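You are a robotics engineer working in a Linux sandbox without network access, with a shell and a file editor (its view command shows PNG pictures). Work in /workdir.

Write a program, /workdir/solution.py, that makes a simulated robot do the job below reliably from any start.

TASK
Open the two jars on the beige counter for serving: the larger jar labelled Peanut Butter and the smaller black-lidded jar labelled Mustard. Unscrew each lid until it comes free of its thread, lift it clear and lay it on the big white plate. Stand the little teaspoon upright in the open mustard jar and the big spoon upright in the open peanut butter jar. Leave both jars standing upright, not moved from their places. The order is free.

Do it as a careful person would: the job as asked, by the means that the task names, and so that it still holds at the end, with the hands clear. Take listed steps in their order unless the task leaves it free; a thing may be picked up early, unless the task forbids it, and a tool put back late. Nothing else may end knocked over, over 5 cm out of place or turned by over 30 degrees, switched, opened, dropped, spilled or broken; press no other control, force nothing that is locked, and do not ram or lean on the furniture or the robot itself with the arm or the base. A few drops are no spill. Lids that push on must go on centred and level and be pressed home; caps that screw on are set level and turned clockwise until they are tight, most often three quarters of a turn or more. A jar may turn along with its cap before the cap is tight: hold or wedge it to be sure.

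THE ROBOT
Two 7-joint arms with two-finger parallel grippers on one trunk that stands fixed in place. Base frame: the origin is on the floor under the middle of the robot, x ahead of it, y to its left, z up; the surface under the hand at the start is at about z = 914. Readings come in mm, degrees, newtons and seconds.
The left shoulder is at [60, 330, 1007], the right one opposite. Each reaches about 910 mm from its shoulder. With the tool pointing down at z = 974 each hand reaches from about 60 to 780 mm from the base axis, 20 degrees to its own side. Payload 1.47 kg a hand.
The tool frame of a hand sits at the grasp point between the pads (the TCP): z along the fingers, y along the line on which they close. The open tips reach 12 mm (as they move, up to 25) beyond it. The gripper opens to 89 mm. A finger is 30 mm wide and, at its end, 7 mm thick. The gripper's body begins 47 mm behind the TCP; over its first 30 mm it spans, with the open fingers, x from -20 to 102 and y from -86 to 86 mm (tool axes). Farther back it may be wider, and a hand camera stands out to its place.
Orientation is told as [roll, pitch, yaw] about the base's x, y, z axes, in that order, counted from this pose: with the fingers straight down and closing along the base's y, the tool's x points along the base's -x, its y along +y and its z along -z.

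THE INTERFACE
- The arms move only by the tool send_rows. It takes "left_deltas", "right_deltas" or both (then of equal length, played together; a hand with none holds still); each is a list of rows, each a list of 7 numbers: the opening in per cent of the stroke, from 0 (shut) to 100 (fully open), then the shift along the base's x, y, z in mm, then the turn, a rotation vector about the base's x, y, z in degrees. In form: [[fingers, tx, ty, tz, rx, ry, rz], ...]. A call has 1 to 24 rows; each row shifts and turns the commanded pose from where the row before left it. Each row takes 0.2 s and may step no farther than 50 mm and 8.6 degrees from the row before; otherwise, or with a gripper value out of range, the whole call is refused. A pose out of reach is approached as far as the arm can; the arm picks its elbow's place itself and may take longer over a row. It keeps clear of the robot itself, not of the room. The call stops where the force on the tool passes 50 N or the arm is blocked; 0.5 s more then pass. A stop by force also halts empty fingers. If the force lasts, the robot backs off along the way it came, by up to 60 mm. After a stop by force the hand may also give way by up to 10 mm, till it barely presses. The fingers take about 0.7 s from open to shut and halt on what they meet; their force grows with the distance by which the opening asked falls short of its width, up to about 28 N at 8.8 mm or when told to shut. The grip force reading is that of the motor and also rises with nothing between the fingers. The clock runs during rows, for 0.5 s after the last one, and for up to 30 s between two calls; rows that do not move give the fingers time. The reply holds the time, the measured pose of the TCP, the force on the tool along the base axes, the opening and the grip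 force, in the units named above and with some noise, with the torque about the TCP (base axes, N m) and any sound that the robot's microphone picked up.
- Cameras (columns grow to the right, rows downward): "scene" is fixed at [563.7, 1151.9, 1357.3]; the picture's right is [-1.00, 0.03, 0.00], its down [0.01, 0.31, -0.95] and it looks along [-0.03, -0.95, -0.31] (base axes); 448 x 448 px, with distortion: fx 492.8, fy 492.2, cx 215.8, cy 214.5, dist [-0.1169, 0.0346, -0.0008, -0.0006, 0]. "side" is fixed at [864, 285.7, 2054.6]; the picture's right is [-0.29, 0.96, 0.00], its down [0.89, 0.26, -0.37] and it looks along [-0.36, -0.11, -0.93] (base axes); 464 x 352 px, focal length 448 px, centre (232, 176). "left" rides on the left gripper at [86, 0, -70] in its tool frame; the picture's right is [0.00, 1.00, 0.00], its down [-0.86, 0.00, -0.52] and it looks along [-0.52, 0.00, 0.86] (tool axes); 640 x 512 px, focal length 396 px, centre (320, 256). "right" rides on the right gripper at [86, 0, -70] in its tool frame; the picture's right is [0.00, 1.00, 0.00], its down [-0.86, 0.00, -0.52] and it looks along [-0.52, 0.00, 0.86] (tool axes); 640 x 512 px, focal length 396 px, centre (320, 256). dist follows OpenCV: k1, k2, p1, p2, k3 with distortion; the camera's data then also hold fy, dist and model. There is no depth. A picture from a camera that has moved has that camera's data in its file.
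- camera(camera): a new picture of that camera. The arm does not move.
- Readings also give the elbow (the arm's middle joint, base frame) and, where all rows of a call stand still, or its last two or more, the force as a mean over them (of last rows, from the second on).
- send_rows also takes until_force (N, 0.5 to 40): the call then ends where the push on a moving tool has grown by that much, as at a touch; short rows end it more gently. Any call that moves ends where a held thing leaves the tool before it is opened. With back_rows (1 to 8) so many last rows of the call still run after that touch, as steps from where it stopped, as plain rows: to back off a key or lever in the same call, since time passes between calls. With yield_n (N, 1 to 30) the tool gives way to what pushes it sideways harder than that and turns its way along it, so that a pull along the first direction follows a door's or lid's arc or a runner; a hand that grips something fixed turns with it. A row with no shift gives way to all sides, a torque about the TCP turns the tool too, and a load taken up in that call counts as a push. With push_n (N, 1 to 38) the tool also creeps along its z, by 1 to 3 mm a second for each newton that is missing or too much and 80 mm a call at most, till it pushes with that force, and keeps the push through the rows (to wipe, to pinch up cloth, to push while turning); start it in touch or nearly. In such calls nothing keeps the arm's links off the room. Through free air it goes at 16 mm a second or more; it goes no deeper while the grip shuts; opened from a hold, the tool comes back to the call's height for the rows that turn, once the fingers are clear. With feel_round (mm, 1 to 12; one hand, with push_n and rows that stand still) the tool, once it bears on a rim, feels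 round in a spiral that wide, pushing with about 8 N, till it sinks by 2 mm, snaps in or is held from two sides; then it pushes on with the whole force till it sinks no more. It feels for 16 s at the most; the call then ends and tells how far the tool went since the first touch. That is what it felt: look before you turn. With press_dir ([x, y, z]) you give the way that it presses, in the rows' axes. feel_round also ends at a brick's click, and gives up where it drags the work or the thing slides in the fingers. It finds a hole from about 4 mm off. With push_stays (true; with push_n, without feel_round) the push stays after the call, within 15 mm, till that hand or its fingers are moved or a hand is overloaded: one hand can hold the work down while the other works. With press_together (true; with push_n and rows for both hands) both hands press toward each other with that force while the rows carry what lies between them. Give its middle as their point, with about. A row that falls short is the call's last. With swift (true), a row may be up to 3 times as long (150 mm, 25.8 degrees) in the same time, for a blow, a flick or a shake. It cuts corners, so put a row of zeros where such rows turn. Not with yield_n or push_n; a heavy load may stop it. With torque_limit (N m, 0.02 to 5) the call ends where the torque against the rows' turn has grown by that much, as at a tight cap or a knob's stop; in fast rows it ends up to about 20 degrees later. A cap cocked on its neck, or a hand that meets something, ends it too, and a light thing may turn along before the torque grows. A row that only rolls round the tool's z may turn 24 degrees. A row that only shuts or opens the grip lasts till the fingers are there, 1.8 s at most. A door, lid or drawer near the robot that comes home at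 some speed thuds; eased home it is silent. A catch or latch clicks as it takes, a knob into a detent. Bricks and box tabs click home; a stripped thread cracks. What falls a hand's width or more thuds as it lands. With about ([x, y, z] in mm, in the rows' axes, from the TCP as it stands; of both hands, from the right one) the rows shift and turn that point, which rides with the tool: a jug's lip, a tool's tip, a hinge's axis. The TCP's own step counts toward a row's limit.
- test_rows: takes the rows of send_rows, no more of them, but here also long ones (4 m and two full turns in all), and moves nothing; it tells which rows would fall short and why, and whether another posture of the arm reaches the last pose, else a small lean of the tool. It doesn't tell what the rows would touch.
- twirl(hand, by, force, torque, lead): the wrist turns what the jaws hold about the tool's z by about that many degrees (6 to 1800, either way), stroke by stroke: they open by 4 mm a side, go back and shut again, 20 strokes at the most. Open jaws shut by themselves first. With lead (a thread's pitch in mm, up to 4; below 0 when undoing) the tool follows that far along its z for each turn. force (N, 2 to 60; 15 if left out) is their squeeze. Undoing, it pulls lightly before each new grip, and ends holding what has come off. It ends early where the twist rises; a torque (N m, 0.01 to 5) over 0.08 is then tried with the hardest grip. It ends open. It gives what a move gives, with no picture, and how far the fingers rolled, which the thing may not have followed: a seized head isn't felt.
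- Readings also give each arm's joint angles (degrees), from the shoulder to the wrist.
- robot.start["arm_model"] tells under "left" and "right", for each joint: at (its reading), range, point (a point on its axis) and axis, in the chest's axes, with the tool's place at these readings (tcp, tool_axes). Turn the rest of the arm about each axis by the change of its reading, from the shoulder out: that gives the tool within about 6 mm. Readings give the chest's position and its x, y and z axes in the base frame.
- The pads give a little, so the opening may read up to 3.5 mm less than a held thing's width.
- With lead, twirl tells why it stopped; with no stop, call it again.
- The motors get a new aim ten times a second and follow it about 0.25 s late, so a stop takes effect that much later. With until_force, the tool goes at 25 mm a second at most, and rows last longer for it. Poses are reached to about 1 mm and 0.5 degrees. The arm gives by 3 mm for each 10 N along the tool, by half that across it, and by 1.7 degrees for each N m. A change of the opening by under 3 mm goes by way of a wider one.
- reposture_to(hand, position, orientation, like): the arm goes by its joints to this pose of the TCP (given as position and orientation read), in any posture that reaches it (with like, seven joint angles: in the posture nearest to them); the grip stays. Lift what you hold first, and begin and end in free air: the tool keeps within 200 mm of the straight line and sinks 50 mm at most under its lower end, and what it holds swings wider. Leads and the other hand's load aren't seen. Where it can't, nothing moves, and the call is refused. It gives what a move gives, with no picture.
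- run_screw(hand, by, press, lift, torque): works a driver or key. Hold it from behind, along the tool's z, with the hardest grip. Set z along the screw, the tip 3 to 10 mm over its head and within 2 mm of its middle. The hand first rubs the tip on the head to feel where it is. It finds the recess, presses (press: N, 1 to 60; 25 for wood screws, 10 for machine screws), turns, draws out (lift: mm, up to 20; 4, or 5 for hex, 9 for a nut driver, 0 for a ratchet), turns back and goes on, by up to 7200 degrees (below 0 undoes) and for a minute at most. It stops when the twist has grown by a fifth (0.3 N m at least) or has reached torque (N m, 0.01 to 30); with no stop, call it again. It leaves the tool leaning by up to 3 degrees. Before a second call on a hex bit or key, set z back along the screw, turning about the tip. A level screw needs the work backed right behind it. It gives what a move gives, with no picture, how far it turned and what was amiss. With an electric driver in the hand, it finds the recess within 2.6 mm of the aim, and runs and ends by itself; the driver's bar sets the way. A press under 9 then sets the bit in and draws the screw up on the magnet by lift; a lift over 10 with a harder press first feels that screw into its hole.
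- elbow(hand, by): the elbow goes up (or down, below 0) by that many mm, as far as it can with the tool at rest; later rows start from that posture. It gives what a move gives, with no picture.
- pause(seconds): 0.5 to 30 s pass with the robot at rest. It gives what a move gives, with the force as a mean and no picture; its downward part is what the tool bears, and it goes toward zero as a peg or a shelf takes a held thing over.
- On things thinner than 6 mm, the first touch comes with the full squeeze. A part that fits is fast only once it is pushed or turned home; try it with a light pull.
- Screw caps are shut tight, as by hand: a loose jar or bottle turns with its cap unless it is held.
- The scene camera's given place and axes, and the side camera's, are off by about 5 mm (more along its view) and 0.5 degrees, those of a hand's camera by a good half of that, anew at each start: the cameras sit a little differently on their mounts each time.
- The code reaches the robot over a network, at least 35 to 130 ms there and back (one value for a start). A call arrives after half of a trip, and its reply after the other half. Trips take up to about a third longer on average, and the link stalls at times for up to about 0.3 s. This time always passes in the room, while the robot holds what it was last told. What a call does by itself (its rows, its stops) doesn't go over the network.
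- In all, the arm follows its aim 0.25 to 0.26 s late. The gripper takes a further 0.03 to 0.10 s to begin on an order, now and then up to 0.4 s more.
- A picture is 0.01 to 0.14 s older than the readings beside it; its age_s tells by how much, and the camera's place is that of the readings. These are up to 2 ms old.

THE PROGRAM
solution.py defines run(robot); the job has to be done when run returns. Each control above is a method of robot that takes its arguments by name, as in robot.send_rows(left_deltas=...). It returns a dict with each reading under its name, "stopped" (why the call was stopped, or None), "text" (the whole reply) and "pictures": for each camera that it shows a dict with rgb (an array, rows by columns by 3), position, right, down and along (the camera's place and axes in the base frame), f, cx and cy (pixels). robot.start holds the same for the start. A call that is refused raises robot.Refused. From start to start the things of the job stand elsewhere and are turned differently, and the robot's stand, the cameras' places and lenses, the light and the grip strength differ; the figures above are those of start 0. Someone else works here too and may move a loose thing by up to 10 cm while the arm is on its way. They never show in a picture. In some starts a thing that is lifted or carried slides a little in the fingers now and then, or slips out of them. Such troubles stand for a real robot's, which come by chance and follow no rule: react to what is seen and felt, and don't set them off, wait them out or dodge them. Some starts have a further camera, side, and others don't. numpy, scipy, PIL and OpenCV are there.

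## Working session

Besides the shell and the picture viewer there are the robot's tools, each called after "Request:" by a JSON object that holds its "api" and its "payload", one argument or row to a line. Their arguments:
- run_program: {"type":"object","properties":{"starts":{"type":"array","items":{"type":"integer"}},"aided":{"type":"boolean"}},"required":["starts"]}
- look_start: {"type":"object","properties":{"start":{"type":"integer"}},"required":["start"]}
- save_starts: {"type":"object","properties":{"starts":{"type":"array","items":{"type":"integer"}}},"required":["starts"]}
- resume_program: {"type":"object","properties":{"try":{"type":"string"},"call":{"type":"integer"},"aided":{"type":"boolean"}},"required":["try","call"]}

Start 0 reads:
time: 0.0
left_position: [265.5, 179.7, 1302.5]
left_orientation: [0.0, 0.0, 0.0]
left_wrist_force: [0.1, -0.6, 0.0]
left_moment: [-0.04, -0.02, 0.03]
left_finger_gap: 89.0
left_finger_force: 0.0
left_joint angles: [54.4, -23.5, -9.8, 79.7, -4.7, 123.4, -137.2]
left_elbow: [26.1, 391.6, 1294.7]
right_position: [309.2, -84.6, 1253.1]
right_orientation: [0.1, 0.0, -0.1]
right_wrist_force: [0.3, -0.8, -0.2]
right_moment: [-0.01, -0.01, 0.01]
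right_finger_gap: 88.9
right_finger_force: 0.0
right_joint angles: [38.9, -13.7, 4.3, 82.5, 1.1, 111.1, -136.5]
right_elbow: [42.2, -339.5, 1304.6]
chest position: [-0.1, 0.0, 1007.0]
chest axes: [[1.0, 0.0, 0.0], [0.0, 1.0, 0.0], [0.0, 0.0, 1.0]]
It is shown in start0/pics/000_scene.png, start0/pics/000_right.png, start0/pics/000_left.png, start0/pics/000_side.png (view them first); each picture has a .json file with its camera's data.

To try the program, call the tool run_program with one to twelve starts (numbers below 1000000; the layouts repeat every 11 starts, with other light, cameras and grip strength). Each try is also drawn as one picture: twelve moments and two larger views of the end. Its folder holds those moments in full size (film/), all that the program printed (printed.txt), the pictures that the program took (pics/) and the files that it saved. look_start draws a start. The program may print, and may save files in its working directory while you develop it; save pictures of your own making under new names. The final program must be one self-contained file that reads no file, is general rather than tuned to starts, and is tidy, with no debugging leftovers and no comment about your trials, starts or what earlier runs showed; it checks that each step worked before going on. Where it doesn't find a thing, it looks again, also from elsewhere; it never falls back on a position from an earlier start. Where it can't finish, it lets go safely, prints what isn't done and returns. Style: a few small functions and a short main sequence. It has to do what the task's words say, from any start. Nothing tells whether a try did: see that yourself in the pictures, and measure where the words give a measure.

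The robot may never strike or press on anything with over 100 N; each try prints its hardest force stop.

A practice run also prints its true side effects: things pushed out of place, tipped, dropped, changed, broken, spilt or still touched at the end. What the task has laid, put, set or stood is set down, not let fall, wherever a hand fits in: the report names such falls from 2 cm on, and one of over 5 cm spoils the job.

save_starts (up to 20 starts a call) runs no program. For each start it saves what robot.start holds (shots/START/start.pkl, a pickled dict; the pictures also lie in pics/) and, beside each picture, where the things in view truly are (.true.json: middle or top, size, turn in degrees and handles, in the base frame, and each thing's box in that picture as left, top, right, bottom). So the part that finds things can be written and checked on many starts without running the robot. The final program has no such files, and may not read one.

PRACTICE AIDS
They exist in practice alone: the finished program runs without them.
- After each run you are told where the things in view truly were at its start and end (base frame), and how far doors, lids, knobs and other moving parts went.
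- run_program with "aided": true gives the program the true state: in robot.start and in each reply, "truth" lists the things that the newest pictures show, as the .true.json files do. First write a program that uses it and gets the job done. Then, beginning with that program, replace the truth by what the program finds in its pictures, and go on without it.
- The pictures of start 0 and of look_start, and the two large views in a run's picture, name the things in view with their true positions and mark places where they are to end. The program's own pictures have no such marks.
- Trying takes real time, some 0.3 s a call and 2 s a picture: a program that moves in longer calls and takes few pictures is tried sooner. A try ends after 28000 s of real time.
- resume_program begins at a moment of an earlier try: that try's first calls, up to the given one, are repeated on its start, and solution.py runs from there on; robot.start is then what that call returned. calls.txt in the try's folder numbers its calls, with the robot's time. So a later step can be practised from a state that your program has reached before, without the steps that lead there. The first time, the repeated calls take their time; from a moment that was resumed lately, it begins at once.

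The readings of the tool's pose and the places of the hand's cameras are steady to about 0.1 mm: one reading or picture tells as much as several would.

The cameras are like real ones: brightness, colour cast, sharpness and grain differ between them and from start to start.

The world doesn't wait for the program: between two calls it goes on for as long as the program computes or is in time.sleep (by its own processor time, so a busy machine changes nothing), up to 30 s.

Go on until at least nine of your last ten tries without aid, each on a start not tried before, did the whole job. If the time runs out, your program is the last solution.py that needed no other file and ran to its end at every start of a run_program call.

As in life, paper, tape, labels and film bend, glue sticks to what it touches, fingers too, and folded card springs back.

```bash
cd /workdir; ls -laR . | head -50; cat start0/pics/*.json; nproc; free -g; python3 -c "import cv2, scipy, numpy; print(cv2.__version__, scipy.__version__, numpy.__version__)"; python3 --version
```

```text
.:
total 16
drwxr-xr-x  4 agent agent 4096 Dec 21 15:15 .
drwxr-xr-x 22 root  root  4096 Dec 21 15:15 ..
drwxr-xr-x  2 agent agent 4096 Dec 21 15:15 pics
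drwxr-xr-x  3 agent agent 4096 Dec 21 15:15 start0

./pics:
total 8
drwxr-xr-x 2 agent agent 4096 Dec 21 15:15 .
drwxr-xr-x 4 agent agent 4096 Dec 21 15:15 ..

./start0:
total 12
drwxr-xr-x 3 agent agent 4096 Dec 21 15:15 .
drwxr-xr-x 4 agent agent 4096 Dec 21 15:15 ..
drwxr-xr-x 2 agent agent 4096 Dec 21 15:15 pics

./start0/pics:
total 1392
drwxr-xr-x 2 agent agent   4096 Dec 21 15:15 .
drwxr-xr-x 3 agent agent   4096 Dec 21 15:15 ..
-rw-r--r-- 1 agent agent    193 Jan  1  1970 000_left.json
-rw-r--r-- 1 agent agent 455775 Jan  1  1970 000_left.png
-rw-r--r-- 1 agent agent    192 Jan  1  1970 000_right.json
-rw-r--r-- 1 agent agent 427055 Jan  1  1970 000_right.png
-rw-r--r-- 1 agent agent    276 Jan  1  1970 000_scene.json
-rw-r--r-- 1 agent agent 259679 Jan  1  1970 000_scene.png
-rw-r--r-- 1 agent agent    195 Jan  1  1970 000_side.json
-rw-r--r-- 1 agent agent 246759 Jan  1  1970 000_side.png
{"position": [179.3, 179.5, 1371.2], "right": [0.0003, 1.0, 0.0011], "down": [0.8555, -0.0009, 0.5178], "along": [0.5178, 0.0008, -0.8555], "f": 395.9, "cx": 320.0, "cy": 256.0, "age_s": 0.113}{"position": [223.0, -84.4, 1324.0], "right": [0.002, 1.0, 0.0028], "down": [0.8554, -0.0031, 0.5179], "along": [0.5179, 0.0014, -0.8554], "f": 395.9, "cx": 320.0, "cy": 256.0, "age_s": 0.093}{"position": [563.7, 1151.9, 1357.3], "right": [-0.9995, 0.0311, 0.0], "down": [0.0098, 0.314, -0.9494], "along": [-0.0296, -0.9489, -0.3142], "f": 492.8, "cx": 215.8, "cy": 214.5, "fy": 492.2, "dist": [-0.1169, 0.0346, -0.0008, -0.0006, 0], "model": "radial", "age_s": 0.102}{"position": [864.0, 285.7, 2054.6], "right": [-0.2852, 0.9585, 0.0], "down": [0.8894, 0.2646, -0.3726], "along": [-0.3572, -0.1063, -0.928], "f": 448.3, "cx": 232.0, "cy": 176.0, "age_s": 0.116}2
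               total        used        free      shared  buff/cache   available
Mem:               3           0           3           0           0           3
Swap:              0           0           0
4.12.0 1.16.1 2.3.5
Python 3.13.15
```

View /workdir/start0/pics/000_scene.png

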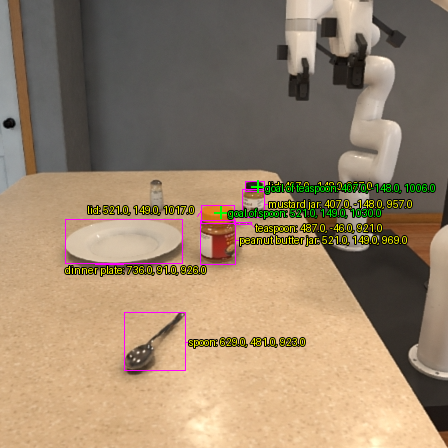

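View /workdir/start0/pics/000_right.png

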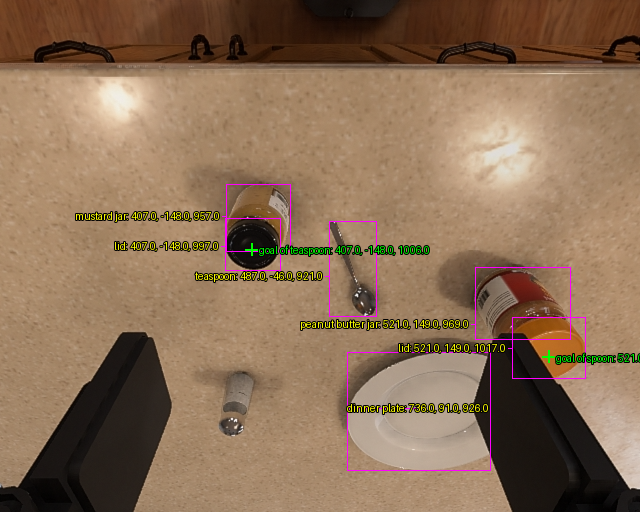

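View /workdir/start0/pics/000_left.png

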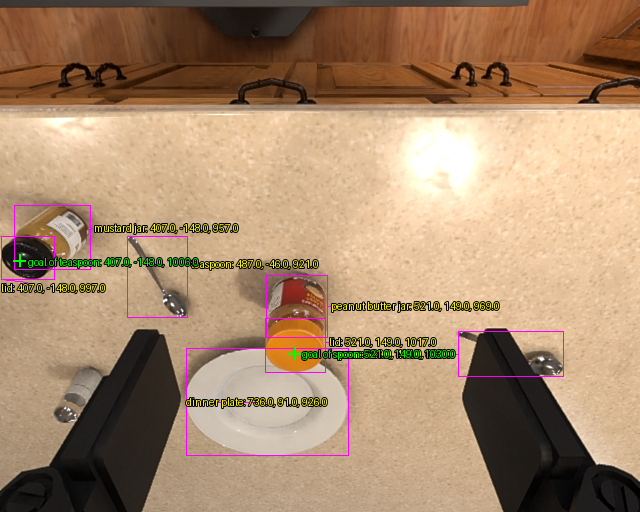

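View /workdir/start0/pics/000_side.png

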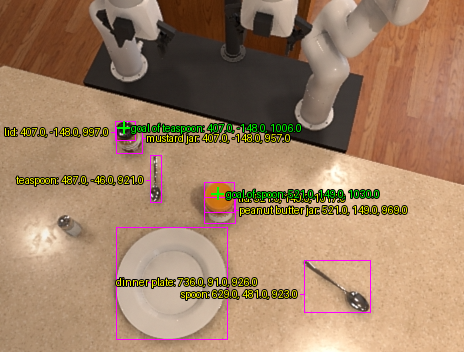

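Request:
{"api": "save_starts", "payload": {
  "starts": [0,1,2,3,4,5,6,7,8,9,10,11,12,13,14,15,16,17,18,19]
}}

```text
shots/0: start.pkl, pics/000_scene.true.json, pics/000_right.true.json, pics/000_left.true.json, pics/000_side.true.json
shots/1: start.pkl, pics/000_scene.true.json, pics/000_right.true.json, pics/000_left.true.json, pics/000_side.true.json
shots/2: start.pkl, pics/000_scene.true.json, pics/000_right.true.json, pics/000_left.true.json, pics/000_side.true.json
shots/3: start.pkl, pics/000_scene.true.json, pics/000_right.true.json, pics/000_left.true.json, pics/000_side.true.json
shots/4: start.pkl, pics/000_scene.true.json, pics/000_right.true.json, pics/000_left.true.json, pics/000_side.true.json
shots/5: start.pkl, pics/000_scene.true.json, pics/000_right.true.json, pics/000_left.true.json, pics/000_side.true.json
shots/6: start.pkl, pics/000_scene.true.json, pics/000_right.true.json, pics/000_left.true.json, pics/000_side.true.json
shots/7: start.pkl, pics/000_scene.true.json, pics/000_right.true.json, pics/000_left.true.json, pics/000_side.true.json
shots/8: start.pkl, pics/000_scene.true.json, pics/000_right.true.json, pics/000_left.true.json, pics/000_side.true.json
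shots/9: start.pkl, pics/000_scene.true.json, pics/000_right.true.json, pics/000_left.true.json, pics/000_side.true.json
shots/10: start.pkl, pics/000_scene.true.json, pics/000_right.true.json, pics/000_left.true.json, pics/000_side.true.json
shots/11: start.pkl, pics/000_scene.true.json, pics/000_right.true.json, pics/000_left.true.json, pics/000_side.true.json
shots/12: start.pkl, pics/000_scene.true.json, pics/000_right.true.json, pics/000_left.true.json, pics/000_side.true.json
shots/13: start.pkl, pics/000_scene.true.json, pics/000_right.true.json, pics/000_left.true.json, pics/000_side.true.json
shots/14: start.pkl, pics/000_scene.true.json, pics/000_right.true.json, pics/000_left.true.json, pics/000_side.true.json
shots/15: start.pkl, pics/000_scene.true.json, pics/000_right.true.json, pics/000_left.true.json, pics/000_side.true.json
shots/16: start.pkl, pics/000_scene.true.json, pics/000_right.true.json, pics/000_left.true.json, pics/000_side.true.json
shots/17: start.pkl, pics/000_scene.true.json, pics/000_right.true.json, pics/000_left.true.json, pics/000_side.true.json
shots/18: start.pkl, pics/000_scene.true.json, pics/000_right.true.json, pics/000_left.true.json, pics/000_side.true.json
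shots/19: start.pkl, pics/000_scene.true.json, pics/000_right.true.json, pics/000_left.true.json, pics/000_side.true.json
```

```bash
cd /workdir; ls shots/0 shots/0/pics; cat shots/0/pics/000_side.true.json; echo; python3 -c "
import pickle, numpy as np
d=pickle.load(open('shots/0/start.pkl','rb'))
for k,v in d.items():
    if k=='pictures':
        for c,p in v.items():
            print(c,{a:(b if a!='rgb' else b.shape) for a,b in p.items()})
    else: print(k,':',v)
"; pip list 2>/dev/null
```

```text
shots/0:
pics
start.pkl

shots/0/pics:
000_left.json
000_left.png
000_left.true.json
000_right.json
000_right.png
000_right.true.json
000_scene.json
000_scene.png
000_scene.true.json
000_side.json
000_side.png
000_side.true.json
{"time_s": 0.0, "things": [{"name": "peanut butter jar", "centre": [521.0, 149.0, 969.0], "size": [78.0, 78.0, 110.0], "yaw": -130.0, "tilt": 0, "foot_top_z": [914.0, 1024.0], "box": [204, 197, 235, 223]}, {"name": "dinner plate", "centre": [736.0, 91.0, 926.0], "size": [270.0, 266.0, 25.0], "yaw": 0.0, "tilt": 0, "foot_top_z": [914.0, 939.0], "box": [116, 227, 227, 339]}, {"name": "mustard jar", "centre": [407.0, -148.0, 957.0], "size": [60.0, 60.0, 86.0], "yaw": 129.0, "tilt": 0, "foot_top_z": [914.0, 1000.0], "box": [116, 127, 142, 153]}, {"name": "teaspoon", "centre": [487.0, -46.0, 921.0], "size": [140.0, 29.0, 14.0], "yaw": 21.0, "tilt": 0, "foot_top_z": [914.0, 928.0], "handles": [[469.0, -53.0, 921.0]], "box": [150, 155, 161, 202]}, {"name": "spoon", "centre": [629.0, 481.0, 923.0], "size": [189.0, 39.0, 18.0], "yaw": 67.0, "tilt": 0, "foot_top_z": [914.0, 932.0], "handles": [[619.0, 457.0, 922.0]], "box": [304, 260, 370, 312]}, {"name": "lid", "centre": [407.0, -148.0, 997.0], "size": [51.0, 51.0, 13.0], "yaw": 129.0, "tilt": 0, "foot_top_z":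 [990.0, 1003.0], "box": [115, 121, 135, 140]}, {"name": "lid", "centre": [521.0, 149.0, 1017.0], "size": [74.0, 73.0, 20.0], "yaw": -130.0, "tilt": 0, "foot_top_z": [1007.0, 1027.0], "box": [204, 182, 234, 212]}]}
stopped : None
text : time: 0.0
left_position: [265.5, 179.7, 1302.5]
left_orientation: [0.0, 0.0, 0.0]
left_wrist_force: [0.1, -0.6, 0.0]
left_moment: [-0.04, -0.02, 0.03]
left_finger_gap: 89.0
left_finger_force: 0.0
left_joint angles: [54.4, -23.5, -9.8, 79.7, -4.7, 123.4, -137.2]
left_elbow: [26.1, 391.6, 1294.7]
right_position: [309.2, -84.6, 1253.1]
right_orientation: [0.1, 0.0, -0.1]
right_wrist_force: [0.3, -0.8, -0.2]
right_moment: [-0.01, -0.01, 0.01]
right_finger_gap: 88.9
right_finger_force: 0.0
right_joint angles: [38.9, -13.7, 4.3, 82.5, 1.1, 111.1, -136.5]
right_elbow: [42.2, -339.5, 1304.6]
chest position: [-0.1, 0.0, 1007.0]
chest axes: [[1.0, 0.0, 0.0], [0.0, 1.0, 0.0], [0.0, 0.0, 1.0]]
time : 0.0
left_position : [265.5, 179.7, 1302.5]
left_orientation : [0.0, 0.0, 0.0]
left_wrist_force : [0.1, -0.6, 0.0]
left_moment : [-0.04, -0.02, 0.03]
left_finger_gap : 89.0
left_finger_force : 0.0
left_joint angles : [54.4, -23.5, -9.8, 79.7, -4.7, 123.4, -137.2]
left_elbow : [26.1, 391.6, 1294.7]
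right_position : [309.2, -84.6, 1253.1]
right_orientation : [0.1, 0.0, -0.1]
right_wrist_force : [0.3, -0.8, -0.2]
right_moment : [-0.01, -0.01, 0.01]
right_finger_gap : 88.9
right_finger_force : 0.0
right_joint angles : [38.9, -13.7, 4.3, 82.5, 1.1, 111.1, -136.5]
right_elbow : [42.2, -339.5, 1304.6]
chest position : [-0.1, 0.0, 1007.0]
chest axes : [[1.0, 0.0, 0.0], [0.0, 1.0, 0.0], [0.0, 0.0, 1.0]]
scene {'position': array([ 563.7, 1151.9, 1357.3]), 'right': array([-0.9995,  0.0311,  0.    ]), 'down': array([ 0.0098,  0.314 , -0.9494]), 'along': array([-0.0296, -0.9489, -0.3142]), 'f': 492.8, 'cx': 215.8, 'cy': 214.5, 'fy': 492.2, 'dist': array([-0.1169,  0.0346, -0.0008, -0.0006,  0.    ]), 'model': 'radial', 'age_s': 0.102, 'rgb': (448, 448, 3)}
right {'position': array([ 223. ,  -84.4, 1324. ]), 'right': array([0.002 , 1.    , 0.0028]), 'down': array([ 0.8554, -0.0031,  0.5179]), 'along': array([ 0.5179,  0.0014, -0.8554]), 'f': 395.9, 'cx': 320.0, 'cy': 256.0, 'age_s': 0.093, 'rgb': (512, 640, 3)}
left {'position': array([ 179.3,  179.5, 1371.2]), 'right': array([3.0e-04, 1.0e+00, 1.1e-03]), 'down': array([ 0.8555, -0.0009,  0.5178]), 'along': array([ 5.178e-01,  8.000e-04, -8.555e-01]), 'f': 395.9, 'cx': 320.0, 'cy': 256.0, 'age_s': 0.113, 'rgb': (512, 640, 3)}
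side {'position': array([ 864. ,  285.7, 2054.6]), 'right': array([-0.2852,  0.9585,  0.    ]), 'down': array([ 0.8894,  0.2646, -0.3726]), 'along': array([-0.3572, -0.1063, -0.928 ]), 'f': 448.3, 'cx': 232.0, 'cy': 176.0, 'age_s': 0.116, 'rgb': (352, 464, 3)}
arm_model : {'left': {'at': [54.41, -23.51, -9.83, 79.68, -4.68, 123.44, -137.21], 'range': [[-175.0, 175.0], [-116.0, 118.0], [-175.0, 175.0], [-3.0, 181.0], [-175.0, 175.0], [-95.0, 178.0], [-175.0, 175.0]], 'point': [[60.0, 330.0, 0.0], [60.0, 330.0, 0.0], [-8.0, 425.1, 268.7], [26.9, 391.7, 289.3], [209.7, 231.1, 542.5], [209.7, 231.1, 542.5], [265.4, 179.5, 445.5]], 'axis': [[0.0, 0.0, -1.0], [0.8132, 0.582, 0.0], [0.2322, -0.3244, -0.917], [0.7101, 0.7008, -0.0681], [-0.6123, 0.5669, -0.5511], [0.6794, 0.7338, 0.0], [0.0, 0.0, 1.0]], 'slides': [False, False, False, False, False, False, False], 'tcp': [265.4, 179.5, 295.7], 'tool_axes': [[-1.0, 0.0001, 0.0], [0.0001, 1.0, 0.0], [0.0, 0.0, -1.0]]}, 'right': {'at': [38.86, -13.7, 4.27, 82.51, 1.14, 111.08, -136.49], 'range': [[-175.0, 175.0], [-116.0, 118.0], [-175.0, 175.0], [-3.0, 181.0], [-175.0, 175.0], [-95.0, 178.0], [-175.0, 175.0]], 'point': [[60.0, -330.0, 0.0], [60.0, -330.0, 0.0], [6.0, -373.5, 284.7], [43.1, -338.6, 297.1], [253.9, -137.2, 492.9], [253.9, -137.2, 492.9], [309.1, -84.9, 396.0]], 'axis': [[0.0, 0.0, 1.0], [-0.6274, 0.7787, 0.0], [-0.1844, -0.1486, 0.9716], [-0.682, 0.7312, -0.0176], [0.6777, 0.6408, 0.3607], [-0.6873, 0.7264, 0.001], [0.0001, 0.0015, -1.0]], 'slides': [False, False, False, False, False, False, False], 'tcp': [309.2, -84.6, 246.2], 'tool_axes': [[-1.0, 0.0016, -0.0001], [0.0016, 1.0, 0.0015], [0.0001, 0.0015, -1.0]]}}
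```

```bash
cd /workdir; mkdir -p dev; cat > dev/lay.py <<'E'
import pickle, json, glob, sys, numpy as np, cv2
for s in range(20):
    d=pickle.load(open(f'shots/{s}/start.pkl','rb'))
    th={}
    for f in glob.glob(f'shots/{s}/pics/*.true.json'):
        for t in json.load(open(f))['things']:
            th[(t['name'],tuple(t['centre']))]=t
    print('start',s,list(d['pictures']),d['left_position'],d['right_position'],d['chest position'], d['left_orientation'], d['right_orientation'])
    for k in sorted(th):
        t=th[k]; print('   ',t['name'],t['centre'],t['size'],t['yaw'],t['foot_top_z'],t.get('handles'))
E
python3 dev/lay.py
python3 - <<'E'
import cv2, numpy as np
for g in range(4):
    rows=[]
    for s in range(g*3,g*3+3):
        ims=[]
        for c in ['right','left','scene','side']:
            im=cv2.imread(f'/workdir/shots/{s}/pics/000_{c}.png')
            if im is None: im=np.zeros((352,464,3),np.uint8)
            h=400; im=cv2.resize(im,(int(im.shape[1]*h/im.shape[0]),h))
            ims.append(im)
        r=np.hstack(ims); cv2.putText(r,str(s),(5,30),0,1,(0,255,0),2)
        rows.append(r)
    w=max(r.shape[1] for r in rows)
    cv2.imwrite(f'/workdir/dev/m{g}.png',np.vstack([np.pad(r,((0,0),(0,w-r.shape[1]),(0,0))) for r in rows]))
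E
```

```text
start 0 ['scene', 'right', 'left', 'side'] [265.5, 179.7, 1302.5] [309.2, -84.6, 1253.1] [-0.1, 0.0, 1007.0] [0.0, 0.0, 0.0] [0.1, 0.0, -0.1]
    dinner plate [736.0, 91.0, 926.0] [270.0, 266.0, 25.0] 0.0 [914.0, 939.0] None
    lid [407.0, -148.0, 997.0] [51.0, 51.0, 13.0] 129.0 [990.0, 1003.0] None
    lid [521.0, 149.0, 1017.0] [74.0, 73.0, 20.0] -130.0 [1007.0, 1027.0] None
    mustard jar [407.0, -148.0, 957.0] [60.0, 60.0, 86.0] 129.0 [914.0, 1000.0] None
    peanut butter jar [521.0, 149.0, 969.0] [78.0, 78.0, 110.0] -130.0 [914.0, 1024.0] None
    spoon [629.0, 481.0, 923.0] [189.0, 39.0, 18.0] 67.0 [914.0, 932.0] [[619.0, 457.0, 922.0]]
    teaspoon [487.0, -46.0, 921.0] [140.0, 29.0, 14.0] 21.0 [914.0, 928.0] [[469.0, -53.0, 921.0]]
start 1 ['scene', 'right', 'left', 'side'] [254.9, 549.7, 1301.8] [359.7, -154.0, 1242.5] [-0.0, 0.0, 1007.0] [0.0, 0.0, 0.0] [0.0, 0.0, 0.0]
    dinner plate [689.0, 30.0, 926.0] [270.0, 266.0, 25.0] -110.0 [914.0, 939.0] None
    lid [423.0, -221.0, 997.0] [51.0, 51.0, 13.0] 6.0 [990.0, 1003.0] None
    mustard jar [423.0, -221.0, 957.0] [60.0, 60.0, 86.0] 7.0 [914.0, 1000.0] None
    peanut butter jar [651.0, 298.0, 969.0] [78.0, 78.0, 110.0] 156.0 [914.0, 1024.0] None
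    spoon [801.0, 497.0, 923.0] [189.0, 39.0, 18.0] -90.0 [914.0, 932.0] [[801.0, 523.0, 922.0]]
    teaspoon [565.0, -275.0, 921.0] [140.0, 29.0, 14.0] 46.0 [914.0, 928.0] [[552.0, -289.0, 921.0]]
start 2 ['scene', 'right', 'left', 'side'] [317.1, -45.2, 1215.0] [234.2, -313.9, 1313.2] [0.1, -0.1, 1007.2] [0.0, 0.0, 0.0] [0.0, 0.0, 0.0]
    dinner plate [751.0, 63.0, 926.0] [270.0, 266.0, 25.0] 77.0 [914.0, 939.0] None
    lid [351.0, -162.0, 1017.0] [74.0, 73.0, 20.0] 34.0 [1007.0, 1027.0] None
    lid [392.0, -295.0, 997.0] [51.0, 51.0, 13.0] 21.0 [990.0, 1003.0] None
    mustard jar [392.0, -295.0, 957.0] [60.0, 60.0, 86.0] 21.0 [914.0, 1000.0] None
    peanut butter jar [351.0, -162.0, 969.0] [78.0, 78.0, 110.0] 34.0 [914.0, 1024.0] None
    spoon [536.0, 195.0, 923.0] [189.0, 39.0, 18.0] 104.0 [914.0, 932.0] [[542.0, 169.0, 922.0]]
    teaspoon [630.0, -485.0, 921.0] [140.0, 29.0, 14.0] 171.0 [914.0, 928.0] [[649.0, -488.0, 921.0]]
start 3 ['scene', 'right', 'left', 'side'] [281.4, 153.1, 1308.7] [385.2, -70.0, 1214.8] [0.1, -0.0, 1006.9] [0.1, -0.1, 0.0] [0.0, 0.0, 0.0]
    dinner plate [797.0, 179.0, 926.0] [270.0, 266.0, 25.0] 81.0 [914.0, 939.0] None
    lid [547.0, 302.0, 1017.0] [74.0, 73.0, 20.0] -29.0 [1007.0, 1027.0] None
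    lid [642.0, -176.0, 997.0] [51.0, 51.0, 13.0] -12.0 [990.0, 1003.0] None
    mustard jar [642.0, -176.0, 957.0] [60.0, 60.0, 86.0] -12.0 [914.0, 1000.0] None
    peanut butter jar [547.0, 302.0, 969.0] [78.0, 78.0, 110.0] -29.0 [914.0, 1024.0] None
    spoon [517.0, 549.0, 923.0] [189.0, 39.0, 18.0] 10.0 [914.0, 932.0] [[491.0, 544.0, 922.0]]
    teaspoon [419.0, -318.0, 921.0] [140.0, 29.0, 14.0] 35.0 [914.0, 928.0] [[403.0, -329.0, 921.0]]
start 4 ['scene', 'right', 'left', 'side'] [270.1, 283.0, 1270.2] [320.4, -0.7, 1215.1] [0.1, 0.1, 1006.8] [0.0, 0.0, 0.0] [0.0, 0.0, 0.0]
    dinner plate [879.0, 240.0, 926.0] [270.0, 266.0, 25.0] 161.0 [914.0, 939.0] None
    lid [533.0, 101.0, 997.0] [51.0, 51.0, 13.0] -16.0 [990.0, 1003.0] None
    lid [564.0, 266.0, 1017.0] [74.0, 73.0, 20.0] -27.0 [1007.0, 1027.0] None
    mustard jar [533.0, 101.0, 957.0] [60.0, 60.0, 86.0] -16.0 [914.0, 1000.0] None
    peanut butter jar [564.0, 266.0, 969.0] [78.0, 78.0, 110.0] -27.0 [914.0, 1024.0] None
    spoon [521.0, 456.0, 923.0] [189.0, 39.0, 18.0] -90.0 [914.0, 932.0] [[521.0, 482.0, 922.0]]
    teaspoon [573.0, -97.0, 921.0] [140.0, 29.0, 14.0] 12.0 [914.0, 928.0] [[554.0, -101.0, 921.0]]
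start 5 ['scene', 'right', 'left', 'side'] [305.3, 96.4, 1266.4] [293.4, -128.5, 1276.5] [0.0, -0.1, 1007.1] [0.0, 0.0, 0.0] [0.0, 0.0, 0.0]
    dinner plate [629.0, 58.0, 926.0] [270.0, 266.0, 25.0] 178.0 [914.0, 939.0] None
    lid [455.0, -295.0, 997.0] [51.0, 51.0, 13.0] -136.0 [990.0, 1003.0] None
    lid [531.0, 279.0, 1017.0] [74.0, 73.0, 20.0] 26.0 [1007.0, 1027.0] None
    mustard jar [455.0, -295.0, 957.0] [60.0, 60.0, 86.0] -136.0 [914.0, 1000.0] None
    peanut butter jar [531.0, 279.0, 969.0] [78.0, 78.0, 110.0] 26.0 [914.0, 1024.0] None
    spoon [772.0, 266.0, 923.0] [189.0, 39.0, 18.0] -168.0 [914.0, 932.0] [[798.0, 271.0, 922.0]]
    teaspoon [618.0, -211.0, 921.0] [140.0, 29.0, 14.0] 37.0 [914.0, 928.0] [[603.0, -223.0, 921.0]]
start 6 ['scene', 'right', 'left', 'side'] [344.2, 186.5, 1252.3] [355.0, -164.5, 1214.9] [0.1, -0.0, 1006.8] [0.0, -0.1, 0.0] [0.0, 0.0, 0.0]
    dinner plate [728.0, 90.0, 926.0] [270.0, 266.0, 25.0] 173.0 [914.0, 939.0] None
    lid [452.0, -124.0, 997.0] [51.0, 51.0, 13.0] -133.0 [990.0, 1003.0] None
    lid [511.0, 193.0, 1017.0] [74.0, 73.0, 20.0] -5.0 [1007.0, 1027.0] None
    mustard jar [452.0, -124.0, 957.0] [60.0, 60.0, 86.0] -133.0 [914.0, 1000.0] None
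    peanut butter jar [511.0, 193.0, 969.0] [78.0, 78.0, 110.0] -5.0 [914.0, 1024.0] None
    spoon [555.0, 311.0, 923.0] [189.0, 39.0, 18.0] -18.0 [914.0, 932.0] [[530.0, 319.0, 922.0]]
    teaspoon [708.0, -306.0, 921.0] [140.0, 29.0, 14.0] 76.0 [914.0, 928.0] [[703.0, -325.0, 921.0]]
start 7 ['scene', 'right', 'left', 'side'] [284.1, 147.7, 1315.8] [296.6, -121.1, 1283.7] [-0.0, -0.2, 1007.1] [0.0, 0.0, 0.0] [0.0, 0.0, 0.0]
    dinner plate [759.0, 125.0, 926.0] [270.0, 266.0, 25.0] 85.0 [914.0, 939.0] None
    lid [385.0, -58.0, 997.0] [51.0, 51.0, 13.0] 2.0 [990.0, 1003.0] None
    lid [399.0, 120.0, 1017.0] [74.0, 73.0, 20.0] 19.0 [1007.0, 1027.0] None
    mustard jar [385.0, -58.0, 957.0] [60.0, 60.0, 86.0] 2.0 [914.0, 1000.0] None
    peanut butter jar [399.0, 120.0, 969.0] [78.0, 78.0, 110.0] 19.0 [914.0, 1024.0] None
    spoon [788.0, 434.0, 923.0] [189.0, 39.0, 18.0] 14.0 [914.0, 932.0] [[762.0, 427.0, 922.0]]
    teaspoon [572.0, -247.0, 921.0] [140.0, 29.0, 14.0] -25.0 [914.0, 928.0] [[554.0, -239.0, 921.0]]
start 8 ['scene', 'right', 'left', 'side'] [460.2, 49.5, 1241.3] [321.0, -224.9, 1214.7] [-0.1, -0.1, 1007.0] [0.0, 0.0, 0.0] [0.0, 0.0, 0.0]
    dinner plate [681.0, 91.0, 926.0] [270.0, 266.0, 25.0] 8.0 [914.0, 939.0] None
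    lid [473.0, -172.0, 997.0] [51.0, 51.0, 13.0] -168.0 [990.0, 1003.0] None
    lid [601.0, -205.0, 1017.0] [74.0, 73.0, 20.0] -135.0 [1007.0, 1027.0] None
    mustard jar [473.0, -172.0, 957.0] [60.0, 60.0, 86.0] -168.0 [914.0, 1000.0] None
    peanut butter jar [601.0, -205.0, 969.0] [78.0, 78.0, 110.0] -135.0 [914.0, 1024.0] None
    spoon [611.0, 340.0, 923.0] [189.0, 39.0, 18.0] -25.0 [914.0, 932.0] [[587.0, 351.0, 922.0]]
    teaspoon [446.0, -499.0, 921.0] [140.0, 29.0, 14.0] 150.0 [914.0, 928.0] [[463.0, -509.0, 921.0]]
start 9 ['scene', 'right', 'left', 'side'] [384.5, 73.9, 1215.0] [309.8, -239.4, 1287.3] [-0.2, -0.0, 1007.1] [0.0, 0.0, 0.0] [0.0, 0.0, 0.0]
    dinner plate [822.0, 30.0, 926.0] [270.0, 266.0, 25.0] -90.0 [914.0, 939.0] None
    lid [377.0, 4.0, 1017.0] [74.0, 73.0, 20.0] 139.0 [1007.0, 1027.0] None
    lid [585.0, -318.0, 997.0] [51.0, 51.0, 13.0] 150.0 [990.0, 1003.0] None
    mustard jar [585.0, -318.0, 957.0] [60.0, 60.0, 86.0] 150.0 [914.0, 1000.0] None
    peanut butter jar [377.0, 4.0, 969.0] [78.0, 78.0, 110.0] 139.0 [914.0, 1024.0] None
    spoon [522.0, 292.0, 923.0] [189.0, 39.0, 18.0] -129.0 [914.0, 932.0] [[539.0, 312.0, 922.0]]
    teaspoon [685.0, -426.0, 921.0] [140.0, 29.0, 14.0] 16.0 [914.0, 928.0] [[666.0, -432.0, 921.0]]
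start 10 ['scene', 'right', 'left', 'side'] [300.2, 112.5, 1274.1] [361.8, -149.3, 1259.7] [0.1, -0.0, 1007.0] [0.0, 0.0, 0.0] [0.0, 0.0, 0.0]
    dinner plate [807.0, -20.0, 926.0] [270.0, 266.0, 25.0] -90.0 [914.0, 939.0] None
    lid [367.0, -151.0, 997.0] [51.0, 51.0, 13.0] -129.0 [990.0, 1003.0] None
    lid [486.0, 204.0, 1017.0] [74.0, 73.0, 20.0] -17.0 [1007.0, 1027.0] None
    mustard jar [367.0, -151.0, 957.0] [60.0, 60.0, 86.0] -129.0 [914.0, 1000.0] None
    peanut butter jar [486.0, 204.0, 969.0] [78.0, 78.0, 110.0] -17.0 [914.0, 1024.0] None
    spoon [640.0, 327.0, 923.0] [189.0, 39.0, 18.0] 54.0 [914.0, 932.0] [[625.0, 306.0, 922.0]]
    teaspoon [732.0, -381.0, 921.0] [140.0, 29.0, 14.0] 168.0 [914.0, 928.0] [[751.0, -385.0, 921.0]]
start 11 ['scene', 'right', 'left', 'side'] [346.1, 183.2, 1215.1] [314.4, -62.7, 1272.7] [-0.1, 0.1, 1006.9] [0.1, 0.0, 0.0] [0.0, 0.0, 0.0]
    dinner plate [736.0, 91.0, 926.0] [270.0, 266.0, 25.0] 0.0 [914.0, 939.0] None
    lid [407.0, -148.0, 997.0] [51.0, 51.0, 13.0] 129.0 [990.0, 1003.0] None
    lid [521.0, 149.0, 1017.0] [74.0, 73.0, 20.0] -130.0 [1007.0, 1027.0] None
    mustard jar [407.0, -148.0, 957.0] [60.0, 60.0, 86.0] 129.0 [914.0, 1000.0] None
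    peanut butter jar [521.0, 149.0, 969.0] [78.0, 78.0, 110.0] -130.0 [914.0, 1024.0] None
    spoon [629.0, 481.0, 923.0] [189.0, 39.0, 18.0] 67.0 [914.0, 932.0] [[619.0, 457.0, 922.0]]
    teaspoon [487.0, -46.0, 921.0] [140.0, 29.0, 14.0] 21.0 [914.0, 928.0] [[469.0, -53.0, 921.0]]
start 12 ['scene', 'right', 'left', 'side'] [324.2, 219.2, 1239.1] [297.0, -119.9, 1278.7] [0.0, 0.1, 1007.1] [0.0, 0.0, 0.0] [0.0, 0.1, 0.0]
    dinner plate [689.0, 30.0, 926.0] [270.0, 266.0, 25.0] -110.0 [914.0, 939.0] None
    lid [423.0, -221.0, 997.0] [51.0, 51.0, 13.0] 6.0 [990.0, 1003.0] None
    lid [651.0, 298.0, 1017.0] [74.0, 73.0, 20.0] 156.0 [1007.0, 1027.0] None
    mustard jar [423.0, -221.0, 957.0] [60.0, 60.0, 86.0] 7.0 [914.0, 1000.0] None
    peanut butter jar [651.0, 298.0, 969.0] [78.0, 78.0, 110.0] 156.0 [914.0, 1024.0] None
    spoon [801.0, 497.0, 923.0] [189.0, 39.0, 18.0] -90.0 [914.0, 932.0] [[801.0, 523.0, 922.0]]
    teaspoon [565.0, -275.0, 921.0] [140.0, 29.0, 14.0] 46.0 [914.0, 928.0] [[552.0, -289.0, 921.0]]
start 13 ['scene', 'right', 'left', 'side'] [318.1, -37.7, 1214.9] [228.9, -223.8, 1337.8] [-0.1, 0.0, 1006.9] [0.0, 0.0, 0.0] [0.0, 0.0, 0.0]
    dinner plate [751.0, 63.0, 926.0] [270.0, 266.0, 25.0] 77.0 [914.0, 939.0] None
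    lid [351.0, -162.0, 1017.0] [74.0, 73.0, 20.0] 34.0 [1007.0, 1027.0] None
    lid [392.0, -295.0, 997.0] [51.0, 51.0, 13.0] 21.0 [990.0, 1003.0] None
    mustard jar [392.0, -295.0, 957.0] [60.0, 60.0, 86.0] 21.0 [914.0, 1000.0] None
    peanut butter jar [351.0, -162.0, 969.0] [78.0, 78.0, 110.0] 34.0 [914.0, 1024.0] None
    spoon [536.0, 195.0, 923.0] [189.0, 39.0, 18.0] 104.0 [914.0, 932.0] [[542.0, 169.0, 922.0]]
    teaspoon [630.0, -485.0, 921.0] [140.0, 29.0, 14.0] 171.0 [914.0, 928.0] [[649.0, -488.0, 921.0]]
start 14 ['scene', 'right', 'left', 'side'] [349.6, 176.5, 1265.0] [371.0, -124.9, 1215.0] [-0.0, -0.1, 1006.9] [0.0, 0.0, 0.0] [0.0, 0.0, 0.0]
    dinner plate [797.0, 179.0, 926.0] [270.0, 266.0, 25.0] 81.0 [914.0, 939.0] None
    lid [547.0, 302.0, 1017.0] [74.0, 73.0, 20.0] -29.0 [1007.0, 1027.0] None
    lid [642.0, -176.0, 997.0] [51.0, 51.0, 13.0] -12.0 [990.0, 1003.0] None
    mustard jar [642.0, -176.0, 957.0] [60.0, 60.0, 86.0] -12.0 [914.0, 1000.0] None
    peanut butter jar [547.0, 302.0, 969.0] [78.0, 78.0, 110.0] -29.0 [914.0, 1024.0] None
    spoon [517.0, 549.0, 923.0] [189.0, 39.0, 18.0] 10.0 [914.0, 932.0] [[491.0, 544.0, 922.0]]
    teaspoon [419.0, -318.0, 921.0] [140.0, 29.0, 14.0] 35.0 [914.0, 928.0] [[403.0, -329.0, 921.0]]
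start 15 ['scene', 'right', 'left', 'side'] [363.3, 286.9, 1243.7] [320.5, 0.4, 1215.0] [-0.0, -0.0, 1007.1] [0.0, 0.0, 0.0] [0.0, 0.0, 0.0]
    dinner plate [879.0, 240.0, 926.0] [270.0, 266.0, 25.0] 161.0 [914.0, 939.0] None
    lid [533.0, 101.0, 997.0] [51.0, 51.0, 13.0] -16.0 [990.0, 1003.0] None
    lid [564.0, 266.0, 1017.0] [74.0, 73.0, 20.0] -27.0 [1007.0, 1027.0] None
    mustard jar [533.0, 101.0, 957.0] [60.0, 60.0, 86.0] -16.0 [914.0, 1000.0] None
    peanut butter jar [564.0, 266.0, 969.0] [78.0, 78.0, 110.0] -27.0 [914.0, 1024.0] None
    spoon [521.0, 456.0, 923.0] [189.0, 39.0, 18.0] -90.0 [914.0, 932.0] [[521.0, 482.0, 922.0]]
    teaspoon [573.0, -97.0, 921.0] [140.0, 29.0, 14.0] 12.0 [914.0, 928.0] [[554.0, -101.0, 921.0]]
start 16 ['scene', 'right', 'left', 'side'] [283.8, 149.2, 1290.3] [294.5, -125.9, 1292.3] [0.1, -0.0, 1006.8] [0.0, 0.0, 0.0] [0.0, 0.0, 0.0]
    dinner plate [629.0, 58.0, 926.0] [270.0, 266.0, 25.0] 178.0 [914.0, 939.0] None
    lid [455.0, -295.0, 997.0] [51.0, 51.0, 13.0] -136.0 [990.0, 1003.0] None
    lid [531.0, 279.0, 1017.0] [74.0, 73.0, 20.0] 26.0 [1007.0, 1027.0] None
    mustard jar [455.0, -295.0, 957.0] [60.0, 60.0, 86.0] -136.0 [914.0, 1000.0] None
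    peanut butter jar [531.0, 279.0, 969.0] [78.0, 78.0, 110.0] 26.0 [914.0, 1024.0] None
    spoon [772.0, 266.0, 923.0] [189.0, 39.0, 18.0] -168.0 [914.0, 932.0] [[798.0, 271.0, 922.0]]
    teaspoon [618.0, -211.0, 921.0] [140.0, 29.0, 14.0] 37.0 [914.0, 928.0] [[603.0, -223.0, 921.0]]
start 17 ['scene', 'right', 'left', 'side'] [334.2, 204.7, 1214.7] [354.1, -166.3, 1241.3] [-0.1, 0.1, 1007.0] [0.0, 0.0, 0.0] [0.0, -0.1, 0.0]
    dinner plate [728.0, 90.0, 926.0] [270.0, 266.0, 25.0] 173.0 [914.0, 939.0] None
    lid [452.0, -124.0, 997.0] [51.0, 51.0, 13.0] -133.0 [990.0, 1003.0] None
    lid [511.0, 193.0, 1017.0] [74.0, 73.0, 20.0] -5.0 [1007.0, 1027.0] None
    mustard jar [452.0, -124.0, 957.0] [60.0, 60.0, 86.0] -133.0 [914.0, 1000.0] None
    peanut butter jar [511.0, 193.0, 969.0] [78.0, 78.0, 110.0] -5.0 [914.0, 1024.0] None
    spoon [555.0, 311.0, 923.0] [189.0, 39.0, 18.0] -18.0 [914.0, 932.0] [[530.0, 319.0, 922.0]]
    teaspoon [708.0, -306.0, 921.0] [140.0, 29.0, 14.0] 76.0 [914.0, 928.0] [[703.0, -325.0, 921.0]]
start 18 ['scene', 'right', 'left', 'side'] [352.8, 170.2, 1242.8] [364.2, -144.1, 1252.3] [-0.1, -0.1, 1007.0] [0.0, 0.0, 0.0] [0.0, 0.0, 0.0]
    dinner plate [759.0, 125.0, 926.0] [270.0, 266.0, 25.0] 85.0 [914.0, 939.0] None
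    lid [385.0, -58.0, 997.0] [51.0, 51.0, 13.0] 2.0 [990.0, 1003.0] None
    lid [399.0, 120.0, 1017.0] [74.0, 73.0, 20.0] 19.0 [1007.0, 1027.0] None
    mustard jar [385.0, -58.0, 957.0] [60.0, 60.0, 86.0] 2.0 [914.0, 1000.0] None
    peanut butter jar [399.0, 120.0, 969.0] [78.0, 78.0, 110.0] 19.0 [914.0, 1024.0] None
    spoon [788.0, 434.0, 923.0] [189.0, 39.0, 18.0] 14.0 [914.0, 932.0] [[762.0, 427.0, 922.0]]
    teaspoon [572.0, -247.0, 921.0] [140.0, 29.0, 14.0] -25.0 [914.0, 928.0] [[554.0, -239.0, 921.0]]
start 19 ['scene', 'right', 'left', 'side'] [458.7, 61.7, 1215.0] [305.5, -244.6, 1268.3] [-0.0, -0.2, 1007.0] [0.0, 0.0, 0.0] [-0.1, -0.1, 0.0]
    dinner plate [681.0, 91.0, 926.0] [270.0, 266.0, 25.0] 8.0 [914.0, 939.0] None
    lid [473.0, -172.0, 997.0] [51.0, 51.0, 13.0] -168.0 [990.0, 1003.0] None
    lid [601.0, -205.0, 1017.0] [74.0, 73.0, 20.0] -135.0 [1007.0, 1027.0] None
    mustard jar [473.0, -172.0, 957.0] [60.0, 60.0, 86.0] -168.0 [914.0, 1000.0] None
    peanut butter jar [601.0, -205.0, 969.0] [78.0, 78.0, 110.0] -135.0 [914.0, 1024.0] None
    spoon [611.0, 340.0, 923.0] [189.0, 39.0, 18.0] -24.0 [914.0, 932.0] [[587.0, 351.0, 922.0]]
    teaspoon [446.0, -499.0, 921.0] [140.0, 29.0, 14.0] 150.0 [914.0, 928.0] [[463.0, -509.0, 921.0]]
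```

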